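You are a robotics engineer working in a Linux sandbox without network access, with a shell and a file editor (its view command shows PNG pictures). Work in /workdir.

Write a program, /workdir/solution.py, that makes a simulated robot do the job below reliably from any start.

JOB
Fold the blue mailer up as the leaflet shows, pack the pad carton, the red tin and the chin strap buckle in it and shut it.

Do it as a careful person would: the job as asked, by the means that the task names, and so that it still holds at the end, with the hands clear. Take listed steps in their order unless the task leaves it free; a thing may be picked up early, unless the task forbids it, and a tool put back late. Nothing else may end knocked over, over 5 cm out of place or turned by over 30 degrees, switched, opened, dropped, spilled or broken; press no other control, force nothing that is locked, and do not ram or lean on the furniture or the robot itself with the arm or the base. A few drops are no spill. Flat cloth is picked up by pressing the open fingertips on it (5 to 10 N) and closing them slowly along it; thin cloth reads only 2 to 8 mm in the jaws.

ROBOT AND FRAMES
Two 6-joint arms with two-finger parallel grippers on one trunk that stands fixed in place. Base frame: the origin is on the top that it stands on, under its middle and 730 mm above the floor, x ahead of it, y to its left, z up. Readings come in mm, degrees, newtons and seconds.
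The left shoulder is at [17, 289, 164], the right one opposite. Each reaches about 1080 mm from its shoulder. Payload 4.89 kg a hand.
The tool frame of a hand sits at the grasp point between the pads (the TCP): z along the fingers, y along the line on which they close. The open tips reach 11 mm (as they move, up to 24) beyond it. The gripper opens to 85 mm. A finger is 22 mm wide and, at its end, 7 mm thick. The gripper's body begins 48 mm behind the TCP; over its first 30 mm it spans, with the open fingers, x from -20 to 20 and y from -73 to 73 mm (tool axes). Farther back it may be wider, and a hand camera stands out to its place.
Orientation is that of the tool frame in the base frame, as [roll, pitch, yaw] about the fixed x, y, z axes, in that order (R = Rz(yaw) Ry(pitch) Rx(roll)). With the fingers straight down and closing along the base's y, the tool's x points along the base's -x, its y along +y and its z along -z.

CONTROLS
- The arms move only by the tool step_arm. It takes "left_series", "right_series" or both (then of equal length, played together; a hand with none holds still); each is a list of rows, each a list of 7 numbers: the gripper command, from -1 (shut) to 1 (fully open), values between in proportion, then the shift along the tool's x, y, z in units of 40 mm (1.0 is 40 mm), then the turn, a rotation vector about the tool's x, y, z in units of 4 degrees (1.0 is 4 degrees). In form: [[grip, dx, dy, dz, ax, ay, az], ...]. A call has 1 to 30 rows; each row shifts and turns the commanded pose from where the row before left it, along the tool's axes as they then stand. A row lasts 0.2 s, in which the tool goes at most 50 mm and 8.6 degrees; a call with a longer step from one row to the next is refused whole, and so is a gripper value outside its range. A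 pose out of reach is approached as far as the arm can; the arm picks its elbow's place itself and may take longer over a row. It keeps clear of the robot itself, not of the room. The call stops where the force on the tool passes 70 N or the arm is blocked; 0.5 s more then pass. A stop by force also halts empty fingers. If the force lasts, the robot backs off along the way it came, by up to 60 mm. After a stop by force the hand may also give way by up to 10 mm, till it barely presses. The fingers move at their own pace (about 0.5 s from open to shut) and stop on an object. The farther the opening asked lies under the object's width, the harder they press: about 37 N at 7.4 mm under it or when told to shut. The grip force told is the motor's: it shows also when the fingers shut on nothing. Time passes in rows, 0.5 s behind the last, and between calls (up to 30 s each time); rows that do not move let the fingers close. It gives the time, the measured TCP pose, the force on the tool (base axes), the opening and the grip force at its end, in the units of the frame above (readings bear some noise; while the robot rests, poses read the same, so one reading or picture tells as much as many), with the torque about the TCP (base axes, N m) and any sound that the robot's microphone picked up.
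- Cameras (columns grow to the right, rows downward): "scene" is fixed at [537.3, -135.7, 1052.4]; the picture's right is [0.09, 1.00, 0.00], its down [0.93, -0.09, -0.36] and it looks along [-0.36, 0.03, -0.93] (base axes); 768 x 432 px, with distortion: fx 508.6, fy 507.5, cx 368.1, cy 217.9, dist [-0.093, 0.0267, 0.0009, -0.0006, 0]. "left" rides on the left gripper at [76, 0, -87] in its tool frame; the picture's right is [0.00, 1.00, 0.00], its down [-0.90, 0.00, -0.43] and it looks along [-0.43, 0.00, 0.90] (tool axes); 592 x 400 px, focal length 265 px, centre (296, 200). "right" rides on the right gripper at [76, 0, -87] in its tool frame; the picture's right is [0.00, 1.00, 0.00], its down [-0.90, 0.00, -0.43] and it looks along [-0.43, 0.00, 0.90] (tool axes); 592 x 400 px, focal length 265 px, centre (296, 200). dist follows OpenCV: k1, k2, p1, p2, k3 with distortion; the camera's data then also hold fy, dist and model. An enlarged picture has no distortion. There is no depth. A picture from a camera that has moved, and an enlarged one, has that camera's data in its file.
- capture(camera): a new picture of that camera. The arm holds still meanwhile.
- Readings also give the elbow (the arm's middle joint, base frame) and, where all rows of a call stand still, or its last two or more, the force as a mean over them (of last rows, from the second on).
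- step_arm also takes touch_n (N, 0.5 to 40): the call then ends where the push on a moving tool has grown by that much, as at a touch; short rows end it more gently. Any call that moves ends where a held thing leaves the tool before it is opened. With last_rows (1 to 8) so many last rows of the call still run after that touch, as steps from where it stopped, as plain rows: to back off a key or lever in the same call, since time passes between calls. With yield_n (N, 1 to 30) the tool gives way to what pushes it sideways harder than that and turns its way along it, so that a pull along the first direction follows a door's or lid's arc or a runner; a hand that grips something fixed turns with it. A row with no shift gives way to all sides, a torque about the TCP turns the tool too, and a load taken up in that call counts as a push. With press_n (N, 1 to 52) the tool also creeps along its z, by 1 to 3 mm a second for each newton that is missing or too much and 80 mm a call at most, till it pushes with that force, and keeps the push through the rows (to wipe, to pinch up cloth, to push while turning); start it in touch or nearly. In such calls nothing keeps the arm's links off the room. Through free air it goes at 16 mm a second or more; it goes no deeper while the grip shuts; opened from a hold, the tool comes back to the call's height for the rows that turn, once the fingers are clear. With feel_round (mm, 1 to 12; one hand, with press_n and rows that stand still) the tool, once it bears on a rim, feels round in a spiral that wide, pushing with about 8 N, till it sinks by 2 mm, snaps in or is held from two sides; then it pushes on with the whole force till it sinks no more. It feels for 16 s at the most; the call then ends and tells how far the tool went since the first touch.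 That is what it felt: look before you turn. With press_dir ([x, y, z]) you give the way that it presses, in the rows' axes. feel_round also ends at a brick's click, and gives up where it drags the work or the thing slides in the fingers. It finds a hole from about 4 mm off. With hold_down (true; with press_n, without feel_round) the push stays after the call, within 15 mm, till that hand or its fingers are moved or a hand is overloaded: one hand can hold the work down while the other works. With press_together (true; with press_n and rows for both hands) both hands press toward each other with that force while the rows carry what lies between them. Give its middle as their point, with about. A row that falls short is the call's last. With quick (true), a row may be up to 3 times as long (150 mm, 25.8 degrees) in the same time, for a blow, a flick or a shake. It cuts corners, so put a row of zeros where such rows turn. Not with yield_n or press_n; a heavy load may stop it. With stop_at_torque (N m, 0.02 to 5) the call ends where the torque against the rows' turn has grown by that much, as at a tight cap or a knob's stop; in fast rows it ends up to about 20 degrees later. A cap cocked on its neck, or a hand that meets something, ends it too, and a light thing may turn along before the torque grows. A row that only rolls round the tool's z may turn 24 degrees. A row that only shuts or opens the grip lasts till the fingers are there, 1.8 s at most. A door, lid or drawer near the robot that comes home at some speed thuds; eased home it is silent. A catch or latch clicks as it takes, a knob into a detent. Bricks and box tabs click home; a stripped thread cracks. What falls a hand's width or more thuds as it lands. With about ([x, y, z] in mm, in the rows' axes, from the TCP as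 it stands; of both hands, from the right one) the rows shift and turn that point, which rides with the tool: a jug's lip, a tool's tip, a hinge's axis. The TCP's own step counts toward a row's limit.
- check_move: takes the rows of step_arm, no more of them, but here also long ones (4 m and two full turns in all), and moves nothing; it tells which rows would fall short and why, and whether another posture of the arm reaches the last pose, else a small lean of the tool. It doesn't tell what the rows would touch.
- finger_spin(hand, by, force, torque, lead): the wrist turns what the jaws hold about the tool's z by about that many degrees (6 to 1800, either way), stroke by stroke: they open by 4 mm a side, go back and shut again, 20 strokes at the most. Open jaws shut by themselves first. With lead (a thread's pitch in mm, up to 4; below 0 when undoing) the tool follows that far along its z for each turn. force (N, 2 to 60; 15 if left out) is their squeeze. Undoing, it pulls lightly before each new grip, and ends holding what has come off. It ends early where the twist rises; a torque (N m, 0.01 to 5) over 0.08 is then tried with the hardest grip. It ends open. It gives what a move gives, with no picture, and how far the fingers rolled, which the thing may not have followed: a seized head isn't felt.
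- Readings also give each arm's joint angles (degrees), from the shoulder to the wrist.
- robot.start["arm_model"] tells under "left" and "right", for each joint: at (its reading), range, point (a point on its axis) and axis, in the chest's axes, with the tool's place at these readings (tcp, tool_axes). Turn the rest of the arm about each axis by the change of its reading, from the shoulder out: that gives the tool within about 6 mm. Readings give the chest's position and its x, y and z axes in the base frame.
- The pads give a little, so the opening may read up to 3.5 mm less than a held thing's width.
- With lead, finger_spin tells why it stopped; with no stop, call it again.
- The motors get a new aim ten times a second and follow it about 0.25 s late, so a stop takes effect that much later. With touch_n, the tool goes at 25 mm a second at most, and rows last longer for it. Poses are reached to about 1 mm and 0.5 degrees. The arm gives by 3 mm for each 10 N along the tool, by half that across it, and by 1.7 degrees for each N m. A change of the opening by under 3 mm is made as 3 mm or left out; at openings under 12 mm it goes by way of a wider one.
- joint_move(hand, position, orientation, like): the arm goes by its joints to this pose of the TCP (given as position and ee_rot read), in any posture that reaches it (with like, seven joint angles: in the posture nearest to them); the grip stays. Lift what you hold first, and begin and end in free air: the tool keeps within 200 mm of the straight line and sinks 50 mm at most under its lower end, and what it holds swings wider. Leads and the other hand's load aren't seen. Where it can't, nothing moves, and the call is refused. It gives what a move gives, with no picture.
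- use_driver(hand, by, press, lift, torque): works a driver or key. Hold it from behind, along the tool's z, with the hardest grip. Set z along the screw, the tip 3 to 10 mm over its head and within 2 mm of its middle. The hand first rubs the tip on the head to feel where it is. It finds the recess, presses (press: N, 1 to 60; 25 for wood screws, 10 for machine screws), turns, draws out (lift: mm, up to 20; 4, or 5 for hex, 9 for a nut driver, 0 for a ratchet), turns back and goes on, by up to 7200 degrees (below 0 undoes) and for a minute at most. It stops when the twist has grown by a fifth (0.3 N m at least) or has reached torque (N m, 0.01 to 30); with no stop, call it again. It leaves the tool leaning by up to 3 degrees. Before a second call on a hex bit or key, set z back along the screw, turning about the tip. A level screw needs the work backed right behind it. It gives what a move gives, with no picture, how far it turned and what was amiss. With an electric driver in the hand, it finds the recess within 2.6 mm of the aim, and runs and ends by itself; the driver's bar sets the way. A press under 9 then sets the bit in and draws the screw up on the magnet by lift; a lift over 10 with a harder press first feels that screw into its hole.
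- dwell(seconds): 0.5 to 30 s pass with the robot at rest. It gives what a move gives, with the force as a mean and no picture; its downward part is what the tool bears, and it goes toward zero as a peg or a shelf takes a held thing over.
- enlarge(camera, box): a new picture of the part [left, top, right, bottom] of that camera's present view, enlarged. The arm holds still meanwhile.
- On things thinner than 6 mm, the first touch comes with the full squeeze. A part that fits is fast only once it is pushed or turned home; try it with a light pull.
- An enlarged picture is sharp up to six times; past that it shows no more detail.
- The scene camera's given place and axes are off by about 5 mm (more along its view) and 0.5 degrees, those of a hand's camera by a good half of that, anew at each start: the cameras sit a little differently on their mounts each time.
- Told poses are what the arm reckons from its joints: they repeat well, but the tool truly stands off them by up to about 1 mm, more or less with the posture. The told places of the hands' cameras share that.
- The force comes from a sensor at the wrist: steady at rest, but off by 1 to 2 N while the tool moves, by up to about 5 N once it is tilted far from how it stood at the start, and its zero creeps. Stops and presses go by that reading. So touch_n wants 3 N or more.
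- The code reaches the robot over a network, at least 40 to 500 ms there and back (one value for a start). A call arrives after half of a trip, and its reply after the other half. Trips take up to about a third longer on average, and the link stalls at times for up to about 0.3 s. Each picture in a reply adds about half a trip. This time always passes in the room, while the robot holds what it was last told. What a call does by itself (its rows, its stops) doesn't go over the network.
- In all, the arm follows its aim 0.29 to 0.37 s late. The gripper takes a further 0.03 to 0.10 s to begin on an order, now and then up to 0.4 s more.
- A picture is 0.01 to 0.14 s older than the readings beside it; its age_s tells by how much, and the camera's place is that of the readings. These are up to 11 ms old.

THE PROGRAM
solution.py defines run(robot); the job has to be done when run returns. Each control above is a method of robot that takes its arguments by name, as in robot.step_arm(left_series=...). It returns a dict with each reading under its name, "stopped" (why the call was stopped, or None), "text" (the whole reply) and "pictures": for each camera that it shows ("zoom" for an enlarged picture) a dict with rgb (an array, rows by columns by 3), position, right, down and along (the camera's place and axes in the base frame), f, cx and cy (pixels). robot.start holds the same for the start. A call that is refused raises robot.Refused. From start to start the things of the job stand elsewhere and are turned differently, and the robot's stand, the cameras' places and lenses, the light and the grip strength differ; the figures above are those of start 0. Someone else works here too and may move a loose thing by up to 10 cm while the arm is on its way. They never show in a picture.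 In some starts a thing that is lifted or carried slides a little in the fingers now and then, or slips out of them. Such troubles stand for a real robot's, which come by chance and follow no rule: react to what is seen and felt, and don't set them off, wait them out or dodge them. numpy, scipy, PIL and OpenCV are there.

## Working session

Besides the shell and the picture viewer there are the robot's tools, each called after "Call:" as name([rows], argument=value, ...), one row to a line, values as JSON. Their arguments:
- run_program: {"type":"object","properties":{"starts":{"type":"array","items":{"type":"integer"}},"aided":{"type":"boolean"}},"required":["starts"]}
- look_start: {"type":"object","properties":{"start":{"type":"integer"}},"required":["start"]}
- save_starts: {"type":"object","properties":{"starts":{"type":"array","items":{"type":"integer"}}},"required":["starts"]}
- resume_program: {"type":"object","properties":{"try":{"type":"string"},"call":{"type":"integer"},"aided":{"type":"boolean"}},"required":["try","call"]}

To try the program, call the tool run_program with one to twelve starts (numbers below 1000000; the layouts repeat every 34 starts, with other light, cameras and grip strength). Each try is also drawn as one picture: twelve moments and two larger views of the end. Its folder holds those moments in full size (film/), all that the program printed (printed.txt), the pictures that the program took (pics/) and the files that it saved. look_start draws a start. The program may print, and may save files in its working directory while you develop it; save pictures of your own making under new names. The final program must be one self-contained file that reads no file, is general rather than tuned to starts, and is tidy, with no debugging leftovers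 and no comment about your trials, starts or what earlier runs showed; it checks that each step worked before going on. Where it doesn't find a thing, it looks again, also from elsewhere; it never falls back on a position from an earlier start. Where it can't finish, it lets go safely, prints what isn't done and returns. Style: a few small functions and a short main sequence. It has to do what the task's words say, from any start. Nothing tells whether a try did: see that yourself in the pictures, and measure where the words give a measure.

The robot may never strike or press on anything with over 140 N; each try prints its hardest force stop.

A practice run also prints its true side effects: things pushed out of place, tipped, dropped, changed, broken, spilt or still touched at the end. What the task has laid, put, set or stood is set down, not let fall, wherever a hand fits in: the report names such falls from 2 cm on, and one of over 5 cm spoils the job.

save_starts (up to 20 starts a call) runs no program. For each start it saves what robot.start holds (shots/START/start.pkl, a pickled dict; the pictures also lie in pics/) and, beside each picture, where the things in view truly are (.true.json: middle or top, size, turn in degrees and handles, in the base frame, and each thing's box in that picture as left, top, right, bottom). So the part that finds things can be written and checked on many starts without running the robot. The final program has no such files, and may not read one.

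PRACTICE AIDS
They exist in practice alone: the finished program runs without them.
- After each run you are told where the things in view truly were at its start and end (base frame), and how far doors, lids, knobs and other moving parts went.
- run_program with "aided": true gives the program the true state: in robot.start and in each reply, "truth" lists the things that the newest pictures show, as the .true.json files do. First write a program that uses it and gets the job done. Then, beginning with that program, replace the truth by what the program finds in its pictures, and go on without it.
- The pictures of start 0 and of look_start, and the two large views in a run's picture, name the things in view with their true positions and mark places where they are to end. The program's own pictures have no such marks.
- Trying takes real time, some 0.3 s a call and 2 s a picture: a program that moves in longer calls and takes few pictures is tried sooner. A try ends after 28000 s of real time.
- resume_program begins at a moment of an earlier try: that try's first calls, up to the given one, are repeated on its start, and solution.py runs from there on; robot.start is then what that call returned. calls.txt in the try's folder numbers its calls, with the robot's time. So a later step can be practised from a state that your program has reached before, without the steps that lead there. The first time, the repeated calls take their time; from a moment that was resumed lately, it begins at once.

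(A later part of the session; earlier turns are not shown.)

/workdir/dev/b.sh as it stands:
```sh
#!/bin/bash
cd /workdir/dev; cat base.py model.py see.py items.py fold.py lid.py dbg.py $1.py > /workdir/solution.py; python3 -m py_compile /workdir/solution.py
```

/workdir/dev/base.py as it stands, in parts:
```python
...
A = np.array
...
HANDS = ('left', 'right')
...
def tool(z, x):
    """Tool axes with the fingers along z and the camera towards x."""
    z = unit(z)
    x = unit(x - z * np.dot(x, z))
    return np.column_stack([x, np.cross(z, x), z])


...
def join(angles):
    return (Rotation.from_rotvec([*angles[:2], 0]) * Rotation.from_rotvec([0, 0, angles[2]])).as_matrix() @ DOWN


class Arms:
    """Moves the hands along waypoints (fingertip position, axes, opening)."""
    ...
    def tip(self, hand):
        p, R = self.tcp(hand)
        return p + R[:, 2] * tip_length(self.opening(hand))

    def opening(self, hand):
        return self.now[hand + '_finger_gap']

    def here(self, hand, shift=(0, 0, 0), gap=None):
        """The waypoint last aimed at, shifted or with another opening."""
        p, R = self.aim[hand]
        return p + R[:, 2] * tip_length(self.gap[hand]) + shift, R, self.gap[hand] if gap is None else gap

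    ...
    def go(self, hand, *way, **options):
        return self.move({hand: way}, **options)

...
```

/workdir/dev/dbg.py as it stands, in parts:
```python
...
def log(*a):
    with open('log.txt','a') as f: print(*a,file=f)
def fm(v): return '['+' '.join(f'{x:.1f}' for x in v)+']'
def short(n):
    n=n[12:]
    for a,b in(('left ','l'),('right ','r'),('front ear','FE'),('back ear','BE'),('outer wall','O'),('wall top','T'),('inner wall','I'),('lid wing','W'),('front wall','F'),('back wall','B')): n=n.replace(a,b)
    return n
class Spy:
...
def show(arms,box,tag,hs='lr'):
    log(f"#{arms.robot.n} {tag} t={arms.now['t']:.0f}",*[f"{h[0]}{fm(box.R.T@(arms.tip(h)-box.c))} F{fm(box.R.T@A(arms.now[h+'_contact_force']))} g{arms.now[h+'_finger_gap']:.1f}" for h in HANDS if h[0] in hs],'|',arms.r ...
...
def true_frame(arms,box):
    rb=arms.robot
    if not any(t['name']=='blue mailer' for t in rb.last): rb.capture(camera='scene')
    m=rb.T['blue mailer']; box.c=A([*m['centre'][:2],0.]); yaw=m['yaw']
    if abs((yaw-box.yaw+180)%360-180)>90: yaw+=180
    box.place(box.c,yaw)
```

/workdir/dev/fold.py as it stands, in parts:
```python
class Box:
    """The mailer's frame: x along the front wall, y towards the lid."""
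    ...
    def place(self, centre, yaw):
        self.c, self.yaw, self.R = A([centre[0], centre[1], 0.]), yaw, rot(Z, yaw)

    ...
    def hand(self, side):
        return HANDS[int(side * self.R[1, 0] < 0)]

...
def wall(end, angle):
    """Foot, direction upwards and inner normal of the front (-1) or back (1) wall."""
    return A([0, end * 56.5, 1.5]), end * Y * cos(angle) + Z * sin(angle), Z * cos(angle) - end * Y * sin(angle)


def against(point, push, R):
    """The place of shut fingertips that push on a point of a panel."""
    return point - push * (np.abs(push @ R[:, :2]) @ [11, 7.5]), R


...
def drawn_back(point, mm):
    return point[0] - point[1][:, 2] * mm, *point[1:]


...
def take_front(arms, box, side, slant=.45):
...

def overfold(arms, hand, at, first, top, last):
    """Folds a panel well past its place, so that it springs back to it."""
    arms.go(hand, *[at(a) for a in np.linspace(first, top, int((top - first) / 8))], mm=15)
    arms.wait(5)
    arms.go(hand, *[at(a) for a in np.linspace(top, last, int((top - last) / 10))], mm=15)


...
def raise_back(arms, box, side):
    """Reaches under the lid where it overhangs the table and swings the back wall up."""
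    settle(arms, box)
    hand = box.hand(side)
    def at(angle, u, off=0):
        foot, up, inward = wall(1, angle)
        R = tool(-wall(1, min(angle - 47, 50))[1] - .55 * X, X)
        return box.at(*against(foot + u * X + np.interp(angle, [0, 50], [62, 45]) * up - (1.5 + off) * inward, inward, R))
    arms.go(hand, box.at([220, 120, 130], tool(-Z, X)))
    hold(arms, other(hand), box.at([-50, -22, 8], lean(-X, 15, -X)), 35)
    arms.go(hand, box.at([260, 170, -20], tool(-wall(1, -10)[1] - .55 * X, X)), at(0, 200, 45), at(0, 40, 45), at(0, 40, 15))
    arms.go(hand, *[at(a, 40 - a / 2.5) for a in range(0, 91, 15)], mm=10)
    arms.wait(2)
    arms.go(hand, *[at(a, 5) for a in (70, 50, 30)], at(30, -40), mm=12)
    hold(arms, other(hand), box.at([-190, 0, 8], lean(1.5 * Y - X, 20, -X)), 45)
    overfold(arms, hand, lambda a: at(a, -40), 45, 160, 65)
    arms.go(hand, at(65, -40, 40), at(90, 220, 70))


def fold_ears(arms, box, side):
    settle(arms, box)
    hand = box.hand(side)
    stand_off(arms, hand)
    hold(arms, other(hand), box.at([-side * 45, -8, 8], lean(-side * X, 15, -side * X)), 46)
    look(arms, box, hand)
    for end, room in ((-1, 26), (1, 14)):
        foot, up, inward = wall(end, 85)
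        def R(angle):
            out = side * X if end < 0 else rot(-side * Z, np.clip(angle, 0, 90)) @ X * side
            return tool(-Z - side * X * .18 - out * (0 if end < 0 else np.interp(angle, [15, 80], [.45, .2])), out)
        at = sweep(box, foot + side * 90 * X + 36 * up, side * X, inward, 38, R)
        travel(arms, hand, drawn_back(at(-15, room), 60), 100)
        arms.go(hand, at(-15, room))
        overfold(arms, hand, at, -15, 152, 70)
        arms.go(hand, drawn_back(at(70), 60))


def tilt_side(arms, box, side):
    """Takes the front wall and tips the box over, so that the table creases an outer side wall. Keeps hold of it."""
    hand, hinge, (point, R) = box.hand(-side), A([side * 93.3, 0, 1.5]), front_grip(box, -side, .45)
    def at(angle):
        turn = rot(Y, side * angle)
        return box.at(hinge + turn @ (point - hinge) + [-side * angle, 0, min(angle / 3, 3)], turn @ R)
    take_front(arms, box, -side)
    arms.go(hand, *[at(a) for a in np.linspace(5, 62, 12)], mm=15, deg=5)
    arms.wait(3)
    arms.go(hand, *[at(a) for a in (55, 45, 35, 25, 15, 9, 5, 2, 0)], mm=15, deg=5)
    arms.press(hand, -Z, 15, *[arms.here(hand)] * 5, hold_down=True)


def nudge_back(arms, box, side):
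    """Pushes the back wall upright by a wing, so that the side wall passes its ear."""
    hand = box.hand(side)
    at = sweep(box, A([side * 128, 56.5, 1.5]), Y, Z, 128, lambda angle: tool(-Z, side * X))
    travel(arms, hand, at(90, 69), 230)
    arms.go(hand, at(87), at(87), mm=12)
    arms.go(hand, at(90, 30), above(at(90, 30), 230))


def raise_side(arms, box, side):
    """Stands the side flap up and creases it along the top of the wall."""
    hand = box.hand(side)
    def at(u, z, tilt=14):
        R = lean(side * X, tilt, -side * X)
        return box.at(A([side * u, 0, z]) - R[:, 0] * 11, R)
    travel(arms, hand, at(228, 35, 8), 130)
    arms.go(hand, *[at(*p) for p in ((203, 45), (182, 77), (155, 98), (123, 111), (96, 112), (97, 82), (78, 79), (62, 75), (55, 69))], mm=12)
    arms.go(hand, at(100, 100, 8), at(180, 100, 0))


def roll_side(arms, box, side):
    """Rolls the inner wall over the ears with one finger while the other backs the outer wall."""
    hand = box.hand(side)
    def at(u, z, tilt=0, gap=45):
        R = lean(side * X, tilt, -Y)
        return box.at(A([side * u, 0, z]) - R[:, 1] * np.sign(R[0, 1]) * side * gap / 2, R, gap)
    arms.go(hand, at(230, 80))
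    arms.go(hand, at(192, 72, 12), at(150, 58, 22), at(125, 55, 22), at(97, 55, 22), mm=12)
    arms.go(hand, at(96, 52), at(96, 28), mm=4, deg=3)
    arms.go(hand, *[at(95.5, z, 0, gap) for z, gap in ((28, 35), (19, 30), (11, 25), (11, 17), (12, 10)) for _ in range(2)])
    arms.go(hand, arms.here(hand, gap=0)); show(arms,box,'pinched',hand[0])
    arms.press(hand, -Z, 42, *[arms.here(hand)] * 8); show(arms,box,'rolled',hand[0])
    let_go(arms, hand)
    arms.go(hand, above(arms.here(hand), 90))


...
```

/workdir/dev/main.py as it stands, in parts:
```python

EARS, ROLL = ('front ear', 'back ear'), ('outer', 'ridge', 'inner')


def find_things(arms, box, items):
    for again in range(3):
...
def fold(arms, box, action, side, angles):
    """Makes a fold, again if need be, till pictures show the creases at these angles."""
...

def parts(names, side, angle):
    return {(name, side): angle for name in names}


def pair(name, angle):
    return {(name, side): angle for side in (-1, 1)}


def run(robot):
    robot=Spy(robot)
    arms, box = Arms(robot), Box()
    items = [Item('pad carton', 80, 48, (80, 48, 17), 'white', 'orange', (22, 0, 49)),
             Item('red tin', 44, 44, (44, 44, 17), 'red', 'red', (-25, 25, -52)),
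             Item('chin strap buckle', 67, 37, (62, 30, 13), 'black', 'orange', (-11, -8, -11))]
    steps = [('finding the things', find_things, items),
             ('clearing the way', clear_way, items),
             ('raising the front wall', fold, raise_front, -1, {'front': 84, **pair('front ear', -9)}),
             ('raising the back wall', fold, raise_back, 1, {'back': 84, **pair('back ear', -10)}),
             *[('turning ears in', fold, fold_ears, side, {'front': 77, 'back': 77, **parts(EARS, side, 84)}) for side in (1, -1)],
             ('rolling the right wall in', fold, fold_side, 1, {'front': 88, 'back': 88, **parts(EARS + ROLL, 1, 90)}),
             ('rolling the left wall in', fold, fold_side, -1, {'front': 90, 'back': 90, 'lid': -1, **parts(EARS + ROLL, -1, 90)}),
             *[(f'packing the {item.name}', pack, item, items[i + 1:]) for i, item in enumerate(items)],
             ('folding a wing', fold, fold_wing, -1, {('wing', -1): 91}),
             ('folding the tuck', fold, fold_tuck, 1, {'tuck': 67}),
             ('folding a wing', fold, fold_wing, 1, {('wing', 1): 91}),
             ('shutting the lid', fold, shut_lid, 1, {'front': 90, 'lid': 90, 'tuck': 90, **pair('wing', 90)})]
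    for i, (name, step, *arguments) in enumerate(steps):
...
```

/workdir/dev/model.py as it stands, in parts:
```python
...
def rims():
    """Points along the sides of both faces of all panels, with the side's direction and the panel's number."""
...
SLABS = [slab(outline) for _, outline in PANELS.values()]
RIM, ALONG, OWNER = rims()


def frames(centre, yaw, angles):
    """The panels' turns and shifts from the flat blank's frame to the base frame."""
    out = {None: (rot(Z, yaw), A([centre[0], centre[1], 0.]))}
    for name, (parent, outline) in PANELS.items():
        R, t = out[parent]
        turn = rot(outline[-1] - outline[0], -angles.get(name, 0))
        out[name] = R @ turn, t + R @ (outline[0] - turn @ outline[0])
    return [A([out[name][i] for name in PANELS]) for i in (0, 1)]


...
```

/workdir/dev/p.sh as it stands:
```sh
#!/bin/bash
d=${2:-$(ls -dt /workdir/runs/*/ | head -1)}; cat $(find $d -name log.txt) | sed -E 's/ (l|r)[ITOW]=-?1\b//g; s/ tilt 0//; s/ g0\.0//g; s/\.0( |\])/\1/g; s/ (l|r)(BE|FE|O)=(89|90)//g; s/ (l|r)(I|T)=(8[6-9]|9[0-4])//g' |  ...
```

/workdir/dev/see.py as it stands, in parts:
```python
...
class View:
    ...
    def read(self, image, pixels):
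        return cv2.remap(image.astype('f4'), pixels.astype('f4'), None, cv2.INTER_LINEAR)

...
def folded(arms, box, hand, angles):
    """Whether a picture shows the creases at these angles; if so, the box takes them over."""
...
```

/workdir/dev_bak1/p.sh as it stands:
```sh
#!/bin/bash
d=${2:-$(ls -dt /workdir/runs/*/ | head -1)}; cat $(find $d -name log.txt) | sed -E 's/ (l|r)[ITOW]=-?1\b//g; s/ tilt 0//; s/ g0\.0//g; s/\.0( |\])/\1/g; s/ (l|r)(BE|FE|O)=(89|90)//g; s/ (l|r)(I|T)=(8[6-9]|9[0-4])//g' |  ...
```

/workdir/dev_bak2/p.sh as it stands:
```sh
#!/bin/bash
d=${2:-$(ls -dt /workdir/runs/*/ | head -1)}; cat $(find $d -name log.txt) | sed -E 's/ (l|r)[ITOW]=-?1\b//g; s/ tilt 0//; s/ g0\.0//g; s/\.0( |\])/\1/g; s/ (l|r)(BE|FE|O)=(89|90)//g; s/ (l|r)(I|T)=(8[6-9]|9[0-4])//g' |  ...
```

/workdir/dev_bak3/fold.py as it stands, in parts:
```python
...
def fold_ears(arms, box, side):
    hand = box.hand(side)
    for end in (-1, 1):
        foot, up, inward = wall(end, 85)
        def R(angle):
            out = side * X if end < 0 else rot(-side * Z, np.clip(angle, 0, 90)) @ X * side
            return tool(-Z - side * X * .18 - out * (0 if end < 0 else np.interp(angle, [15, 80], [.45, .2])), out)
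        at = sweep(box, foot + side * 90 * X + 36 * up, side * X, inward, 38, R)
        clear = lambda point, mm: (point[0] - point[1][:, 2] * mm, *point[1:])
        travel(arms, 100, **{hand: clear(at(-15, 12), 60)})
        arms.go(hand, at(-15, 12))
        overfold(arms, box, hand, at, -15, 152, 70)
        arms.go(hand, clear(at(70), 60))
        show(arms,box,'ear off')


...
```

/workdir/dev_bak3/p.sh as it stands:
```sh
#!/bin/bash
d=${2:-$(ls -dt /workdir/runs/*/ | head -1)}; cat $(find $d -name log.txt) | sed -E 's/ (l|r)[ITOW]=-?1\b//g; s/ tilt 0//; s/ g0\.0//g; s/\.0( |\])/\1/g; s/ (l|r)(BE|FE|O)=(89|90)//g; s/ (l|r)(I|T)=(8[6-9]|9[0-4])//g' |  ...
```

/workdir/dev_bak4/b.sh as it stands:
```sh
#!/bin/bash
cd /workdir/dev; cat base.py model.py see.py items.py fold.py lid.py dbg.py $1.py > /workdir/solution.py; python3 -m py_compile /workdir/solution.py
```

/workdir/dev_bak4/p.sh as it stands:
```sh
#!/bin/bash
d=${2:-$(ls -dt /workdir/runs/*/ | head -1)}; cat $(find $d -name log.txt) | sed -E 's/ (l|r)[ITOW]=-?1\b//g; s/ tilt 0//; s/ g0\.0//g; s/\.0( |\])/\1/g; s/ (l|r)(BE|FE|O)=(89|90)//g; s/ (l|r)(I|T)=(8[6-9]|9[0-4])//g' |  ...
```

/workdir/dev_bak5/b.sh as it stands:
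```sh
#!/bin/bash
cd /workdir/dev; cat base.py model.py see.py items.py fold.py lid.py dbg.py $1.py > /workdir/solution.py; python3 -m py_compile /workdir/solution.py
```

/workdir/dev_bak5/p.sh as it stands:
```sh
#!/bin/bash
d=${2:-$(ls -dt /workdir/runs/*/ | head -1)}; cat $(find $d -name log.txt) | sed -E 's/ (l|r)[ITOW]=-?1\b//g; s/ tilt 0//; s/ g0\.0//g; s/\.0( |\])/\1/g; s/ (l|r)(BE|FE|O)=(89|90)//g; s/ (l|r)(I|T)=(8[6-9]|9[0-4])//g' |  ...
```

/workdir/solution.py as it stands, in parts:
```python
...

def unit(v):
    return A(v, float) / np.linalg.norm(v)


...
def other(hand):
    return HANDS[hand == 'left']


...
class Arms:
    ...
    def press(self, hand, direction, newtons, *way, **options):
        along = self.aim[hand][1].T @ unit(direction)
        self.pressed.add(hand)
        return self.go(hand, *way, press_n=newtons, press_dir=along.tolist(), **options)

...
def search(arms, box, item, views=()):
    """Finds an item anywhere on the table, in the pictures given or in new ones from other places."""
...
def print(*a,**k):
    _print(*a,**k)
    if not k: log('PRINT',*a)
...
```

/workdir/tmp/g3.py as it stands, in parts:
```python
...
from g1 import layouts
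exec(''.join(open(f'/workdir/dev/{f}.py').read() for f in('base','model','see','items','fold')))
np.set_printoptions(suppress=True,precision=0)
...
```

```bash
cd /workdir; for r in runs/054* runs/055*; do dev/p.sh 120 $r | sed -n '4,42p'; done
```

```text
4 [239.5 -0 33.5] F [0 -0.2 0] g 0 B=82 F=86 rFE=83 rBE=83 rO=28
5 [213.9 0.1 42.6] F [0 -0.3 -0.3] g 0 B=81 F=86 rFE=83 rBE=83 rO=28
6 [192.8 0.1 74.5] F [0.4 -0.1 -0.4] g 0 B=81 F=86 rFE=83 rBE=83 rO=43 rT=2 rI=2
7 [165.9 -0 95.2] F [0.2 -0.6 -0.5] g 0 B=81 F=86 rFE=84 rBE=83 rO=56 rT=5 rI=4
8 [134 0.4 107.9] F [0.8 -0.2 0] g 0 B=81 F=86 rFE=87 rBE=85 rO=71 rT=6 rI=5
9 [106.7 0.1 109.3] F [0.4 -0.5 -0.1] g 0 B=81 F=86 rBE=88 rO=85 rT=6 rI=5
10 [107.9 -0 79.4] F [0.4 -0 1] g 0 B=81 F=86 rO=87 rT=4 rI=3
11 [89.8 0.6 77] F [4.8 -0.3 1.6] g 0 B=80 F=86 rFE=108 rBE=97 rO=91 rT=32 rI=10
12 [72.4 0.7 72.4] F [1.7 0.5 2] g 0 B=80 F=86 rFE=101 rBE=94 rO=91 rT=63 rI=9
13 [68.1 1 70.2] F [7.9 -1.2 11.6] g 0 B=81 F=86 rFE=104 rBE=95 rO=91 rT=70 rI=12
14 [111.5 0.2 97.6] F [0.3 -0.5 0.1] g 0 B=81 F=86 rFE=86 rBE=85 rO=70 rT=39 rI=3
15 [190.8 0.2 100] F [-0.3 -0.1 0.4] g 0 B=81 F=86 rFE=84 rBE=84 rO=48 rT=33
16 [207.9 0.5 78.9] F [-0.3 -0.1 1] g 45.6 B=81 F=86 rFE=84 rBE=84 rO=48 rT=33
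17 [170.2 0.5 76.2] F [0.1 -0.4 0.2] g 45.6 B=80 F=86 rFE=84 rBE=84 rO=51 rT=33
18 [129.4 0.2 66] F [0.6 -0.8 -0.1] g 45.6 B=80 F=86 rFE=87 rBE=86 rO=75 rT=39 rI=2
19 [104.6 0.4 63.4] F [1.9 0.4 1] g 46.1 B=80 F=86 rBE=91 rT=47 rI=3
20 [76.3 0.1 63.3] F [2 -0.1 0.8] g 47.7 B=81 F=86 rFE=92 rBE=92 rT=55 rI=8
21 [73.9 0.9 53.4] F [4.7 -0.7 5] g 47.2 B=82 F=86 rFE=98 rBE=95 rO=91 rT=74 rI=13
22 [75.4 1.3 32.4] F [7.1 0 13.7] g 49.6 B=83 F=86 rBE=95 rT=83 rI=28
23 [81 1.5 31.6] F [10.7 0.4 12] g 40 B=83 F=86 rFE=96 rBE=96 rO=91 rT=84 rI=17
24 [80.8 1.5 31.6] F [11.3 1.3 12] g 39.7 B=83 F=86 rFE=101 rBE=96 rO=91 rT=84 rI=17
25 [82.8 1.8 24.8] F [9.1 -1.9 15.3] g 38.4 B=84 F=86 rFE=94 rBE=95 rO=91 rI=23
26 [82.7 1.9 24.7] F [8.9 -1.4 15.6] g 38.4 B=84 F=86 rFE=94 rBE=95 rO=91 rI=22
27 [83.2 2.1 24.2] F [1.9 -7.1 35.7] g 38.4 B=84 F=86 rBE=94 rI=21
28 [83.3 2.2 24] F [2.1 -5.7 33.9] g 38.4 B=85 F=86 rBE=94 rI=21
29 [85.2 2.3 23.8] F [-5.7 -5.4 33.2] g 38.1 B=85 F=86 rO=88 rT=97 rI=21
30 [85.2 2.3 23.7] F [-5.5 -4.5 32.2] g 38.1 B=86 F=86 rO=88 rT=98 rI=21
  STOP 31 stopped in row 1 (right hand): the held thing left the tool; the commanded pose is now the measured one
32 [87 2.2 24.3] F [-14.5 -0.4 32.6] g 36.8 B=86 F=86 rO=88 rT=97 rI=16
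33 [87.1 2.2 24.3] F [-14.1 -2.8 33.9] g 36.8 B=86 F=86 rO=88 rT=97 rI=16
34 [87.6 2.4 24.2] F [-11.4 -2.4 34.5] g 36.8 B=86 F=86 rO=88 rT=98 rI=15
#34 pinched t=416 r[87.6 2.4 24.2] F[-11.4 -2.4 34.5] g36.8 | M[328 -60 2] -72 B=86 F=86 lBE=83 lFE=84 rI=15 rO=88 rT=98
#35 rolled t=418 r[87.4 2.4 24.2] F[-10.8 -4.6 44.1] g36.8 | M[328 -60 2] -72 B=86 F=86 lBE=83 lFE=84 rI=15 rO=88 rT=98
36 [88.3 2.6 25] F [-7.9 -4 43.3] g 35.2 B=86 F=86 rO=88 rT=98 rI=16
37 [88.3 2.6 25] F [-8.2 -4.7 44.5] g 35.2 B=86 F=86 rO=88 rT=98 rI=15
38 [88.4 2.6 25] F [-8.1 -4 43.9] g 35.2 B=86 F=86 rO=88 rT=98 rI=15
  STOP 39 stopped in row 4 (right hand): the held thing left the tool; the commanded pose is now the measured one
40 [87.5 1.1 94] F [0.4 -0.3 0.4] g 35.2 B=83 F=86 rFE=85 rBE=84 rO=63 rT=61 rI=12
41 [87.7 1.4 90.9] F [0.2 -0.2 1.2] g 35.2 B=83 F=86 rFE=85 rBE=84 rO=62 rT=64 rI=12
4 [-238.5 0.1 33] F [-0.9 0.6 1.3] g 0 B=88 F=88 lFE=84 lBE=-99 lO=30
5 [-213.8 0.7 42.4] F [-0.4 0.7 0.8] g 0 B=88 F=88 lFE=-99 lBE=84 lO=30
6 [-193 0.6 73.9] F [-1 0.5 0.3] g 0 B=88 F=88 lFE=-99 lBE=-99 lO=43 lT=2 lI=2
7 [-166.1 0.5 95.1] F [-1.3 0.7 -0.2] g 0 B=-99 F=88 lFE=-99 lBE=86 lO=56 lT=5 lI=4
8 [-133.4 0.3 107.7] F [-1.6 0.8 0.3] g 0 B=-99 F=88 lFE=-99 lBE=88 lO=71 lT=6 lI=5
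9 [-106.6 0.9 108.8] F [-1.5 0.6 1] g 0 B=-99 F=88 lFE=-99 lO=86 lT=6 lI=5
10 [-108 1.1 79.3] F [-1.8 0.6 1.6] g 0 B=-99 F=88 lO=87 lT=4 lI=3
11 [-89.7 1.1 76.6] F [-5.7 0.9 2.5] g 0 B=-99 F=88 lT=41 lI=10
12 [-72.2 1.2 72.9] F [-3 0.7 2.2] g 0 B=-99 F=88 lT=64 lI=10
13 [-65.8 1.7 67.4] F [-2.9 0.8 4.9] g 0 B=-99 F=88 lI=8
14 [-110.8 0.6 97.9] F [-0.4 0.6 0.7] g 0 B=-99 F=88 lFE=87 lBE=87 lO=66 lT=50 lI=2
15 [-190.6 0.7 99.3] F [0.2 -0.1 0.8] g 0 B=88 F=88 lFE=-99 lBE=-99 lO=49 lT=43 lI=2
16 [-207.3 0.8 79.1] F [0 0 1.2] g 45.1 B=88 F=88 lFE=-99 lBE=-99 lO=49 lT=43 lI=2
17 [-170.4 0.3 75.3] F [-0.6 0.8 0.7] g 45.1 B=-99 F=88 lFE=-99 lBE=85 lO=49 lT=43 lI=2
18 [-128.7 1.3 66.3] F [-1.7 1.1 2.2] g 45.6 B=-99 F=88 lFE=87 lBE=87 lO=69 lT=60 lI=2
19 [-104.5 1.1 63.2] F [-1.9 1.6 2.5] g 45.6 B=-99 F=88 lO=87 lT=68 lI=3
20 [-75.8 0.7 63.3] F [-1.7 0.7 1.1] g 45.1 B=-99 F=88 lT=75 lI=6
21 [-72.9 0.9 52] F [-0.8 -0.1 3.2] g 45.6 B=-99 F=88 lT=99 lI=9
22 [-72.5 0.8 28.1] F [0.1 -0 3.9] g 45.6 B=88 F=88 lT=100 lI=34
  STOP 23 stopped in row 1 (left hand): the held thing left the tool; the commanded pose is now the measured one
24 [-77.2 0.7 27.9] F [0.2 2.5 0.1] g 34.9 B=-99 F=88 lT=99 lI=44
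25 [-77.1 0.5 28.1] F [0.1 2.3 0] g 34.9 B=-99 F=88 lT=99 lI=44
  STOP 26 stopped in row 1 (left hand): the held thing left the tool; the commanded pose is now the measured one
27 [-80.3 -0.3 19.6] F [1.5 0.9 2.9] g 31.5 B=88 F=88 lT=99 lI=54
28 [-80.3 -0.3 19.6] F [1.3 0.5 3.2] g 31.5 B=88 F=88 lT=99 lI=55
29 [-81.7 0.1 16.2] F [3.1 -1.5 12.7] g 26.9 B=88 F=88 lT=99 lI=61
30 [-81.8 0.1 16.2] F [2.5 -1.3 12.9] g 26.9 B=88 F=88 lT=99 lI=61
31 [-84.3 0.3 16.4] F [6 -2 12.9] g 22.5 B=88 F=88 lI=76
32 [-84.5 0.2 16.4] F [6 -1.1 12.3] g 22.5 B=88 F=88 lI=77
33 [-89.9 0.4 16] F [2.1 -0 11.4] g 12.8 B=-99 F=88 lT=70 lI=106
34 [-90 0.6 15.9] F [2 -1.9 11.1] g 12.8 B=-99 F=88 lT=70 lI=107
35 [-91.4 0.2 16] F [-2.3 0.1 12.6] g 9.7 B=-99 F=88 lT=70 lI=110
#35 pinched t=629 l[-91.4 0.2 16] F[-2.3 0.1 12.6] g9.7 | M[281 -63 2] -71 F=88 lI=110 lT=70
  HEARD 36 click, click
#36 rolled t=631 l[-91.3 0.6 12] F[-7.7 -3.8 38] g9.7 | M[281 -63 2] -71 F=88 lI=97 lT=83
37 [-90 0.8 2.3] F [0.1 1.5 8.5] g 26 B=89 F=88 lT=84 lI=95
38 [-90 0.8 2.3] F [0 1.4 9] g 26 B=89 F=88 lT=84 lI=95
39 [-90 0.8 2.3] F [0.1 1.1 8.9] g 26 B=89 F=88 lT=84 lI=95
40 [-91.5 -0.5 69] F [-0.4 0.2 0.7] g 25.2 B=-99 F=89 lT=84 lI=95
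```

```bash
cd /workdir; grep -n dwell runs/053_start11/calls.txt | head -4; awk '$1>=84 && $1<=104' runs/053_start11/calls.txt | tr '\n' ';'; dev/p.sh 200 runs/053_start11 | grep -A4 "== raising the back"
```

```text
57:57 143.3 s dwell
82:82 213.8 s dwell
89:89 235.5 s dwell
109:109 287.7 s dwell
84 218.6 s step_arm;85 221.2 s step_arm;86 222.7 s step_arm;87 224.6 s step_arm;88 229.7 s step_arm;89 235.5 s dwell;90 238.9 s step_arm;91 241.4 s step_arm;92 243.9 s step_arm;93 247.5 s step_arm;94 248.8 s step_arm;95 250.9 s step_arm;96 253.8 s step_arm;97 256.1 s step_arm;98 256.4 s capture;99 259.1 s step_arm;100 263.4 s step_arm;101 264.9 s step_arm;102 266.8 s step_arm;103 269.1 s step_arm;104 269.4 s capture;== raising the back wall
#70 gripped t=174 r[-27.8 -58.2 30.7] F[-0 0.2 0.2] g2.7 | M[221 -58 2] 54 F=86 lFE=-12 rFE=-12
  MOVED 71 blue mailer [221.0, -58.0, 2] 54 -> [274.0, -59.0, 2] -72 1
#75 LOOK r t=189 mv 2.7 0.91/271 err [0.4 1.2] 0.2 | M[274 -59 2] -72 F=85 lFE=-12 rFE=-12
#98 CHECK r t=256 mv 2.8 0.94/265 err [0.5 1] -0.4 back=85:61/67 be=-12:12/13 be=-12:12/14 | M[273 -60 2] -72 B=85 F=81 rBE=-11 rFE=-12
```

```bash
cd /workdir; cat >> dev/dbg.py <<'E'
def angs(arms,*names):
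    P={short(p['name']):p['now'] for p in arms.robot.last if 'now' in p and p['name'].startswith('blue')}
    return ' '.join(f'{k}={P[k]:.1f}' for k in names if k in P)
def resumed(robot):
    robot=Spy(robot); arms=Arms(robot); box=Box(); box.place((0,0),-72); true_frame(arms,box); box.edge=400 if box.c[0]>300 else 350
    arms.gap={h:arms.gap[h]*(arms.gap[h]>10) for h in HANDS}
    return arms,box
def state(arms,box,hand,*names):
    log(arms.robot.n,f"t={arms.now['t']:.0f}",fm(box.R.T@(arms.tip(hand)-box.c)),'F',fm(box.R.T@A(arms.now[hand+'_contact_force'])),'g',arms.opening(hand),angs(arms,*names))
E
cat > dev/e14.py <<'E'
def run(robot):
    arms,box=resumed(robot); hand='right'
    def at(angle, u=-40, off=0):
        foot, up, inward = wall(1, angle)
        R = tool(-wall(1, min(angle - 47, 50))[1] - .55 * X, X)
        return box.at(*against(foot + u * X + np.interp(angle, [0, 50], [62, 45]) * up - (1.5 + off) * inward, inward, R))
    first=45
    for top,wait in ((160,5),(160,20),(165,5),(170,5),(175,5)):
        arms.go(hand, *[at(a) for a in np.linspace(first, top, int((top - first) / 8))], mm=15)
        log('top',top,wait); state(arms,box,hand,'B','F','lid')
        arms.wait(wait)
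        arms.go(hand, *[at(a) for a in np.linspace(top, 70, 9)], mm=15); state(arms,box,hand,'B','F','lid')
        arms.wait(10); arms.go(hand,at(70)); state(arms,box,hand,'B','F','lid'); first=70
E
dev/b.sh e14
```

```text
(no output)
```

Call:
resume_program(try="053_start11", call=87, aided=true)

```text
start 11: the program ran to its end; ended at 364 s after 25 calls; force stops 0; side effects: spares box left inner is still touched; picture: runs/056_start11/film.png
truly, at the start (base frame, mm): blue mailer middle [223.0, -59.0, 2.0], turned 55.0 degrees; pad carton middle [171.0, -344.0, 9.0], turned 164.0 degrees; blue mailer inside top [220.0, -57.0, 3.0], turned 55.0 degrees; red tin middle [260.0, 231.0, 9.0], turned 159.0 degrees; chin strap buckle middle [26.0, 236.0, 8.0], turned -45.0 degrees; vice screw bar middle [380.0, 428.0, 216.0], turned to -0.0 degrees (shut 0.0, open 200.0); vice jaw middle [380.0, 503.0, 240.0], slid to -0.0 (shut 0.0, open 80.0); blue mailer right inner wall middle [334.0, 101.0, 2.0], turned to 0.0 degrees (shut 90.0, open 0.0); blue mailer front wall middle [296.0, -109.0, 2.0], turned to 0.0 degrees (shut 90.0, open 0.0); blue mailer left front ear middle [229.0, -203.0, 2.0], turned to -0.0 degrees (shut 90.0, open 0.0); blue mailer right wall top middle [314.0, 72.0, 2.0], turned to 0.0 degrees (shut 90.0, open 0.0); blue mailer right front ear middle [360.0, -14.0, 2.0], turned to -0.0 degrees (shut 90.0, open 0.0); blue mailer right outer wall middle [295.0, 44.0, 2.0], turned to -0.0 degrees (shut 90.0, open 0.0)
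truly, at the end (base frame, mm): blue mailer middle [269.0, -62.0, 2.0], turned -74.0 degrees; pad carton middle [171.0, -344.0, 9.0], turned 164.0 degrees; red tin middle [257.0, 279.0, 9.0], turned 158.0 degrees; blue mailer left inner wall middle [214.0, 124.0, 1.0], turned to 0.8 degrees (shut 90.0, open 0.0); blue mailer back wall middle [319.0, -47.0, 33.0], turned to 97.7 degrees (shut 90.0, open 0.0); blue mailer left outer wall middle [234.0, 58.0, 2.0], turned to -0.0 degrees (shut 90.0, open 0.0); blue mailer left back ear middle [304.0, 62.0, 34.0], turned to -38.9 degrees (shut 90.0, open 0.0); blue mailer lid middle [309.0, -50.0, 118.0], turned to -0.2 degrees (shut 90.0, open 0.0); blue mailer left lid wing middle [279.0, 51.0, 119.0], turned to 0.1 degrees (shut 90.0, open 0.0); blue mailer right back ear middle [366.0, -147.0, 34.0], turned to -38.9 degrees (shut 90.0, open 0.0); blue mailer right lid wing middle [338.0, -151.0, 119.0], turned to 0.1 degrees (shut 90.0, open 0.0); blue mailer tuck flap middle [298.0, -53.0, 200.0], turned to 0.0 degrees (shut 90.0, open 0.0); blue mailer front wall middle [204.0, -81.0, 31.0], turned to 68.4 degrees (shut 90.0, open 0.0); blue mailer right front ear middle [232.0, -192.0, 28.0], turned to -12.1 degrees (shut 90.0, open 0.0); blue mailer right inner wall middle [324.0, -248.0, 2.0], turned to -0.0 degrees (shut 90.0, open 0.0); vice screw bar middle [380.0, 428.0, 216.0], turned to -0.0 degrees (shut 0.0, open 200.0)
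truly, parts that move: vice screw bar turns from 0 (shut) to 200 (open) degrees: -0 at the start, -0 to -0 on the way, -0 at the end; vice jaw slides from 0 (shut) to 80 (open) mm: -0 at the start, -0 to -0 on the way, -0 at the end; blue mailer right inner wall turns from 90 (shut) to 0 (open) degrees: 0 at the start, 0 to 0 on the way, -0 at the end; blue mailer front wall turns from 90 (shut) to 0 (open) degrees: 0 at the start, 0 to 146.7 on the way, 68.4 at the end; blue mailer left front ear turns from 90 (shut) to 0 (open) degrees: -0 at the start, -27.9 to -0 on the way, -12.2 at the end; blue mailer right wall top turns from 90 (shut) to 0 (open) degrees: 0 at the start, 0 to 0 on the way, -0 at the end; blue mailer right front ear turns from 90 (shut) to 0 (open) degrees: -0 at the start, -27.9 to -0 on the way, -12.1 at the end; blue mailer right outer wall turns from 90 (shut) to 0 (open) degrees: -0 at the start, -0 to 0.1 on the way, 0.1 at the end
```

```bash
cd /workdir; dev/p.sh 120
```

```text
top 160 5
1 t=230 [-39.1 23.3 33.2] F [0.5 10.8 25.1] g 0 B=141.6 F=80.7 lid=0.1
3 t=239 [-39.9 81.7 39.7] F [-1.9 0.4 0.7] g 0 B=84.9 lid=0.1
5 t=250 [-40 81.5 39.5] F [-1.7 0.5 0.8] g 0 B=84.9 lid=0.1
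top 160 20
6 t=254 [-39.8 22.2 30.7] F [-3.9 11.4 15.8] g 0 B=145 F=80.7 lid=0.1
8 t=278 [-39.7 81.7 40.5] F [-1.5 -0 0.4] g 0 B=88.1 lid=0.1
10 t=290 [-39.8 81.7 40.4] F [-1.4 -0.1 0.3] g 0 B=88.1 lid=0.1
top 165 5
11 t=294 [-40.1 21.2 29.7] F [-4 12.6 23.3] g 0 B=146.4 F=80.7 lid=0.1
13 t=302 [-39.7 81.9 40.4] F [-2 0.6 1] g 0 B=90.4 lid=-0.5
15 t=314 [-40 81.9 40.1] F [-2 0.7 1.3] g 0 B=90.4 lid=-0.5
top 170 5
16 t=318 [-40.2 20.5 27.8] F [-1.7 13.2 28.5] g 0 B=148.8 F=80.6 lid=-0.5
18 t=327 [-39.8 81.2 39.8] F [-1.4 0.1 0.9] g 0 B=94 lid=-0.3
20 t=339 [-40 81.2 39.7] F [-1.2 0.1 1.1] g 0 B=94 lid=-0.3
top 175 5
21 t=343 [-40.1 19.1 25.8] F [-2.1 12.3 33.4] g 0 B=152.1 F=71.7 lid=-0.3
23 t=352 [-40.1 81.7 40.1] F [-1.5 -0.4 0.4] g 0 B=97.7 lid=-0.2
25 t=364 [-40.2 81.6 40.1] F [-1.9 -0.6 0.2] g 0 B=97.7 lid=-0.2
056_start11
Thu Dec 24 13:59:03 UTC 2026
```

```bash
cd /workdir; python3 - <<'E'
p='dev/fold.py'; s=open(p).read()
s=s.replace("def overfold(arms, hand, at, first, top, last):","def overfold(arms, hand, at, first, top, last, seconds=5):").replace("    arms.wait(5)\n","    arms.wait(seconds)\n")
s=s.replace("lambda a: at(a, -40), 45, 160, 65)","lambda a: at(a, -40), 45, 162, 65, 25)")
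s=s.replace("arms.go(hand, at(87), at(87), mm=12)","arms.go(hand, at(90), at(90), mm=12); state(arms,box,hand,'B','lid','rW')")
s=s.replace("""((28, 35), (19, 30), (11, 25), (11, 17), (12, 10)) for _ in range(2)])
    arms.go(hand, arms.here(hand, gap=0)); show(arms,box,'pinched',hand[0])
""","""((28, 35), (19, 30), (12, 25), (14, 17), (16, 10)) for _ in range(2)])
    for z in (16, 20, 24):
        arms.go(hand, at(95.5, z, 0, 0)); show(arms,box,'pinched',hand[0])
        if arms.opening(hand) < 12:
            break
""")
open(p,'w').write(s)
E
cat > dev/e14.py <<'E'
def run(robot):
    arms,box=resumed(robot); hand='right'; arms.pressed.add('left')
    def at(angle, u=-40, off=0):
        foot, up, inward = wall(1, angle)
        R = tool(-wall(1, min(angle - 47, 50))[1] - .55 * X, X)
        return box.at(*against(foot + u * X + np.interp(angle, [0, 50], [62, 45]) * up - (1.5 + off) * inward, inward, R))
    overfold(arms, hand, at, 45, 162, 65, 25); state(arms,box,hand,'B','F','lid','lBE','rBE')
    arms.go(hand, at(65, -40, 40), at(90, 220, 70))
    box.angles={'front': 84, **pair('front ear', -9)}
    folded(arms,box,'right',{'back': 87, **pair('back ear', -14)})
    for side in (1,-1): fold(arms,box,fold_ears, side, {'front': 77, 'back': 79, **parts(EARS, side, 84)})
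    fold(arms,box,fold_side, 1, {'front': 88, 'back': 88, **parts(EARS + ROLL, 1, 90)})
    fold(arms,box,fold_side, -1, {'front': 90, 'back': 90, 'lid': -1, **parts(EARS + ROLL, -1, 90)})
E
cat > dev/b2.sh <<'E'
#!/bin/bash
cd /workdir/dev; cat base.py model.py see.py items.py fold.py lid.py dbg.py main.py $1.py > /workdir/solution.py; python3 -m py_compile /workdir/solution.py
E
chmod +x dev/b2.sh; dev/b2.sh e14
```

```text
(no output)
```

Call:
resume_program(try="053_start11", call=87, aided=true)

```text
start 11: the program ran to its end; ended at 667 s after 166 calls; force stops 1, the hardest at 70 N; side effects: none; picture: runs/057_start11/film.png
truly, at the start (base frame, mm): blue mailer middle [223.0, -59.0, 2.0], turned 55.0 degrees; pad carton middle [171.0, -344.0, 9.0], turned 164.0 degrees; blue mailer inside top [220.0, -57.0, 3.0], turned 55.0 degrees; red tin middle [260.0, 231.0, 9.0], turned 159.0 degrees; chin strap buckle middle [26.0, 236.0, 8.0], turned -45.0 degrees; vice screw bar middle [380.0, 428.0, 216.0], turned to -0.0 degrees (shut 0.0, open 200.0); vice jaw middle [380.0, 503.0, 240.0], slid to -0.0 (shut 0.0, open 80.0); blue mailer right inner wall middle [334.0, 101.0, 2.0], turned to 0.0 degrees (shut 90.0, open 0.0); blue mailer front wall middle [296.0, -109.0, 2.0], turned to 0.0 degrees (shut 90.0, open 0.0); blue mailer left front ear middle [229.0, -203.0, 2.0], turned to -0.0 degrees (shut 90.0, open 0.0); blue mailer right wall top middle [314.0, 72.0, 2.0], turned to 0.0 degrees (shut 90.0, open 0.0); blue mailer right front ear middle [360.0, -14.0, 2.0], turned to -0.0 degrees (shut 90.0, open 0.0); blue mailer right outer wall middle [295.0, 44.0, 2.0], turned to -0.0 degrees (shut 90.0, open 0.0)
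truly, at the end (base frame, mm): blue mailer middle [273.0, -66.0, 2.0], turned -72.0 degrees; pad carton middle [171.0, -344.0, 9.0], turned 164.0 degrees; blue mailer inside top [276.0, -64.0, 3.0], turned -72.0 degrees; red tin middle [257.0, 279.0, 9.0], turned 158.0 degrees; chin strap buckle middle [26.0, 236.0, 8.0], turned -45.0 degrees; blue mailer tuck flap middle [330.0, -46.0, 202.0], turned to -0.0 degrees (shut 90.0, open 0.0); blue mailer left lid wing middle [295.0, 53.0, 120.0], turned to -0.7 degrees (shut 90.0, open 0.0); blue mailer lid middle [328.0, -47.0, 119.0], turned to -0.8 degrees (shut 90.0, open 0.0); blue mailer left wall top middle [244.0, 20.0, 65.0], turned to 84.3 degrees (shut 90.0, open 0.0); blue mailer right lid wing middle [361.0, -147.0, 120.0], turned to 1.0 degrees (shut 90.0, open 0.0); blue mailer left inner wall middle [245.0, 16.0, 34.0], turned to 95.0 degrees (shut 90.0, open 0.0); blue mailer left outer wall middle [243.0, 23.0, 33.0], turned to 89.6 degrees (shut 90.0, open 0.0); blue mailer back wall middle [326.0, -48.0, 33.0], turned to 89.3 degrees (shut 90.0, open 0.0); blue mailer right wall top middle [301.0, -151.0, 65.0], turned to 87.9 degrees (shut 90.0, open 0.0); blue mailer front wall middle [218.0, -84.0, 33.0], turned to 88.9 degrees (shut 90.0, open 0.0); blue mailer right inner wall middle [300.0, -148.0, 34.0], turned to 91.4 degrees (shut 90.0, open 0.0)
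truly, parts that move: vice screw bar turns from 0 (shut) to 200 (open) degrees: -0 at the start, -0 to -0 on the way, -0 at the end; vice jaw slides from 0 (shut) to 80 (open) mm: -0 at the start, -0 to -0 on the way, -0 at the end; blue mailer right inner wall turns from 90 (shut) to 0 (open) degrees: 0 at the start, 0 to 108.8 on the way, 91.4 at the end; blue mailer front wall turns from 90 (shut) to 0 (open) degrees: 0 at the start, 0 to 88.9 on the way, 88.9 at the end; blue mailer left front ear turns from 90 (shut) to 0 (open) degrees: -0 at the start, -12.4 to 143.9 on the way, 89.5 at the end; blue mailer right wall top turns from 90 (shut) to 0 (open) degrees: 0 at the start, 0 to 98.8 on the way, 87.9 at the end; blue mailer right front ear turns from 90 (shut) to 0 (open) degrees: -0 at the start, -12.4 to 148 on the way, 89.5 at the end; blue mailer right outer wall turns from 90 (shut) to 0 (open) degrees: -0 at the start, -0 to 90.4 on the way, 89.6 at the end
Interrupted: stopped in row 11 (left hand): the force on the tool passed its limit at 70 N (the readings are from after the stop); the commanded pose is now the measured one
```

```bash
cd /workdir; dev/p.sh 200 | grep -v MOVED
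```

```text
3 t=259 [-40.2 85.2 37.7] F [-2 0 0.8] g 0 B=91.3 F=80.7 lid=0.1 lBE=-23.6 rBE=-23.6
#11 CHECK r t=276 mv 6.9 0.94/254 err [-3 1.8] 0 back=91:50/56 be=-25:4/4 be=-25:8/8 | M[272 -61 2] -73 B=91 F=81 rBE=-24 rFE=-12
#17 LOOK r t=289 mv 0.5 0.73/230 err [-2.8 1.4] 0.1 | M[272 -61 2] -73 B=91 F=81 lBE=-24 lFE=-12 rFE=-12
#38 CHECK r t=344 mv 1.1 0.91/269 err [-3.1 0.9] -0 front=74:55/59 back=79:56/65 fe=87:20/21 be=85:18/19 | M[273 -61 2] -73 B=80 F=75 rBE=85 rFE=87
#43 LOOK l t=356 mv 2.2 0.70/250 err [-1.1 1.3] -0.1 | M[273 -61 2] -73 B=80 F=75 lFE=-12 rBE=85 rFE=87
  STOP 54 stopped in row 11 (left hand): the force on the tool passed its limit at 70 N (the readings are from after the stop); the commanded pose is 
PRINT Interrupted: stopped in row 11 (left hand): the force on the tool passed its limit at 70 N (the readings are from after the stop); the commanded pose is now the measured one
#62 CHECK l t=404 mv 6.5 0.79/293 err [-1.4 1.5] -0.8 front=76:60/73 back=89:71/101 fe=84:18/20 be=99:5/20 | M[273 -65 2] -71 B=90 F=76 lBE=2 lFE=84 rBE=85 rFE=86
#64 CHECK l t=406 mv 5.9 0.60/302 err [-1.7 2.1] -0.8 front=76:59/72 back=74:21/110 fe=84:19/20 be=97:8/22 | M[273 -65 2] -71 B=90 F=76 lBE=2 lFE=84 rBE=85
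#66 LOOK l t=408 mv 6.6 0.81/261 err [-1.5 1.5] -0.8 | M[273 -65 2] -71 B=90 F=76 lBE=2 lFE=84 rBE=85 rFE=86
#72 LOOK l t=423 mv 0.4 0.60/250 err [-1.4 1.8] -0.7 | M[273 -65 2] -71 B=90 F=76 lFE=84 rBE=85 rFE=86
#93 CHECK l t=481 mv 1.7 0.88/269 err [-1.5 0.5] -0.4 front=75:59/74 back=79:72/78 fe=84:18/20 be=84:17/19 | M[274 -64 2] -71 B=80 F=75 lBE=84 lFE=84 rBE=85
#97 gripped t=491 l[-26.8 -58.4 35.2] F[-0.1 -0.9 0.5] g2.7 | M[273 -65 2] -71 B=79 F=85 lBE=84 lFE=84 rBE=85 rFE=86
#103 LOOK r t=508 mv 1.9 0.70/267 err [-3.2 1.4] -0.5 | M[274 -65 2] -71 B=79 F=86 lBE=84 lFE=84 rBE=84 rFE=86
106 t=517 [127.8 65.3 129.8] F [0 0 0.1] g 0 B=90.3 lid=2.9 rW=3.3
#110 LOOK r t=524 mv 0.7 0.72/289 err [-2.9 1] -0.6 | M[274 -65 2] -71 B=90 F=86 lBE=84 lFE=84 lid=1 rFE=86
#119 pinched t=553 r[92.4 0.2 16.7] F[-9.7 -1.9 4.1] g9.2 | M[274 -65 2] -71 B=87 F=86 lBE=84 lFE=84 rI=109 rT=71
  HEARD 120 click, click
#120 rolled t=555 r[92.7 0.8 12.9] F[-6 -8.3 38.2] g9.2 | M[274 -66 2] -71 B=87 F=86 lBE=84 lFE=84 rI=96 rT=84
#125 ridge t=565 r[90.5 0.8 65.6] F[-0.3 -2.3 16.8] | M[274 -65 2] -71 F=86 lBE=84 lFE=84 lid=1
#133 CHECK r t=580 mv 0.8 0.91/190 err [-2.7 1.1] -0.6 front=87:43/45 back=88:62/73 o=90:15/18 | M[273 -65 2] -71
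#137 gripped t=590 r[27.3 -57.1 34.9] F[0.1 -1.6 0.8] g2.7 | M[271 -66 2] -72 B=88 F=88 lBE=84 lFE=84
#143 LOOK l t=608 mv 1.8 0.74/208 err [-2 1.7] -0.1 | M[273 -66 2] -72 tilt 1 B=88 F=88 lFE=84
#152 pinched t=637 l[-90.2 -0.2 16.9] F[16.5 -4.1 4.8] g9.5 | M[272 -63 2] -71 F=87 lI=109 lT=71
  HEARD 153 click, click
#153 rolled t=639 l[-90.3 0.4 11.3] F[4.6 -4.1 36.3] g9.5 | M[272 -63 2] -71 F=88 lI=97 lT=84
#158 ridge t=649 l[-92.2 1 65.6] F[-1.8 0.5 16.9] | M[273 -65 2] -71 F=88 lI=95 lT=84
#166 CHECK l t=666 mv 1 0.88/113 err [-2.2 1.2] 0.1 front=90:26/26 back=90:40/50 lid=-3:40/45 o=90:16/19 | M[273 -66 2] -72 B=89 lI=95 lT=84 lid=-1
057_start11
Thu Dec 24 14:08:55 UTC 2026
```

```bash
cd /workdir; python3 - <<'E'
p='dev/fold.py'; s=open(p).read()
def rep(a,b):
    global s
    assert s.count(a)==1,(a,s.count(a)); s=s.replace(a,b)
rep("45, 162, 65, 25)","45, 162, 65, 16)")
rep("    for end, room in ((-1, 26), (1, 14)):\n","    for end in (-1, 1):\n")
rep("drawn_back(at(-15, room), 60)","drawn_back(at(-15, 26), 60)")
rep("arms.go(hand, at(-15, room))","arms.go(hand, at(-15, 26))")
rep('''    """Takes the front wall and tips the box over, so that the table creases an outer side wall. Keeps hold of it."""''','''    """Tips the box over by its front wall, so that the table creases an outer side wall."""''')
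rep("""    take_front(arms, box, -side)
    arms.go(hand, *[at(a) for a in np.linspace(5, 62, 12)]""","""    arms.go(hand, *[at(a) for a in np.linspace(5, 62, 12)]""")
rep("""mm=15, deg=5)
    arms.press(hand, -Z, 15, *[arms.here(hand)] * 5, hold_down=True)
""","""mm=15, deg=5)
    box.angles = {**box.angles, ('outer', side): 29}
""")
rep("""    tilt_side(arms, box, side)
    box.angles = {**box.angles, ('outer', side): 29}
    look""","""    take_front(arms, box, -side)
    if ('outer', side) not in box.angles:
        tilt_side(arms, box, side)
    arms.press(other(hand), -Z, 15, *[arms.here(other(hand))] * 5, hold_down=True)
    look""")
rep("""    raise_side(arms, box, side)
    roll_side""","""    raise_side(arms, box, side)
    box.angles = {**box.angles, **parts(ROLL, side, 48)}
    roll_side""")
open(p,'w').write(s)
p='dev/main.py'; s=open(p).read()
rep("{'back': 84, **pair('back ear', -10)}","{'back': 89, **pair('back ear', -19)}")
rep("{'front': 77, 'back': 77,","{'front': 76, 'back': 79,")
a=s[s.index("def parts("):s.index("def run(")]
s=s.replace(a,'').replace("EARS, ROLL = ('front ear', 'back ear'), ('outer', 'ridge', 'inner')\n\n\n","")
open(p,'w').write(s)
p='dev/model.py'; s=open(p).read()
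rep("RIM, ALONG, OWNER = rims()\n","RIM, ALONG, OWNER = rims()\nEARS, ROLL = ('front ear', 'back ear'), ('outer', 'ridge', 'inner')\n")
s=s.replace("def frames(",a+"def frames(")
open(p,'w').write(s)
E
cat > dev/final.py <<'E'
"""builds the final solution.py without any development helpers"""
import re,py_compile
D='/workdir/dev/'
HEAD='''"""Folds the mailer as its leaflet shows, packs the three items and shuts it.

Lengths are in mm, angles in degrees. The box is tracked by fitting a model of its panels to the hand
cameras' pictures; every fold and every packed item is confirmed in a picture before the next step.
"""
'''
parts=[('base','Moving the arms'),('model','The model of the mailer'),('see','Seeing'),('fold','Folding'),('items','Handling the items'),('lid','Shutting the lid'),('main','The job')]
out=HEAD
for name,title in parts:
    s=open(D+name+'.py').read()
    s=re.sub(r'; (show|state|log)\(arms,box.*','',s)
    s=re.sub(r'(?m)^ *(show|state|log|lookinfo)\(.*\n','',s).replace('    robot=Spy(robot)\n','').strip('\n')+'\n'
    mark=f'# ---- {title}\n\n'
    out+=s.replace('def unit(',mark+'def unit(') if name=='base' else '\n\n'+mark+s
assert not re.search(r'\b(show|log|lookinfo|Spy|state)\(|truth',out)
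open('/workdir/solution.py','w').write(out); py_compile.compile('/workdir/solution.py',doraise=True)
print(out.count('\n'),'lines')
E
python3 dev/final.py; python3 -m pyflakes solution.py 2>&1 | head; dev/b.sh main; python3 dev/dry.py 0 4 2>&1 | tail -30
```

```text
1286 lines
python3.13: No module named pyflakes
start 0 t 971 calls 384
   right bend 6 run:1353>fold_ears:1066
   left vice 5 run:1353>fold_ears:1066
   left bend 4 run:1353>fold_ears:1067>overfold:1012
   left bend 8 run:1353>fold_side:1143>raise_side:1099
start 4 t 913 calls 360
   left room -18 run:1353>find_things:1310>survey:392
   left vice 1 run:1353>find_things:1310>survey:392
   left back 21 run:1353>raise_front:1023>hold:942
   left wall 0 run:1353>raise_front:1023>hold:942
   left vice 12 run:1353>fold_ears:1066
   arms 22 run:1353>fold_side:1137>tilt_side:1077
```

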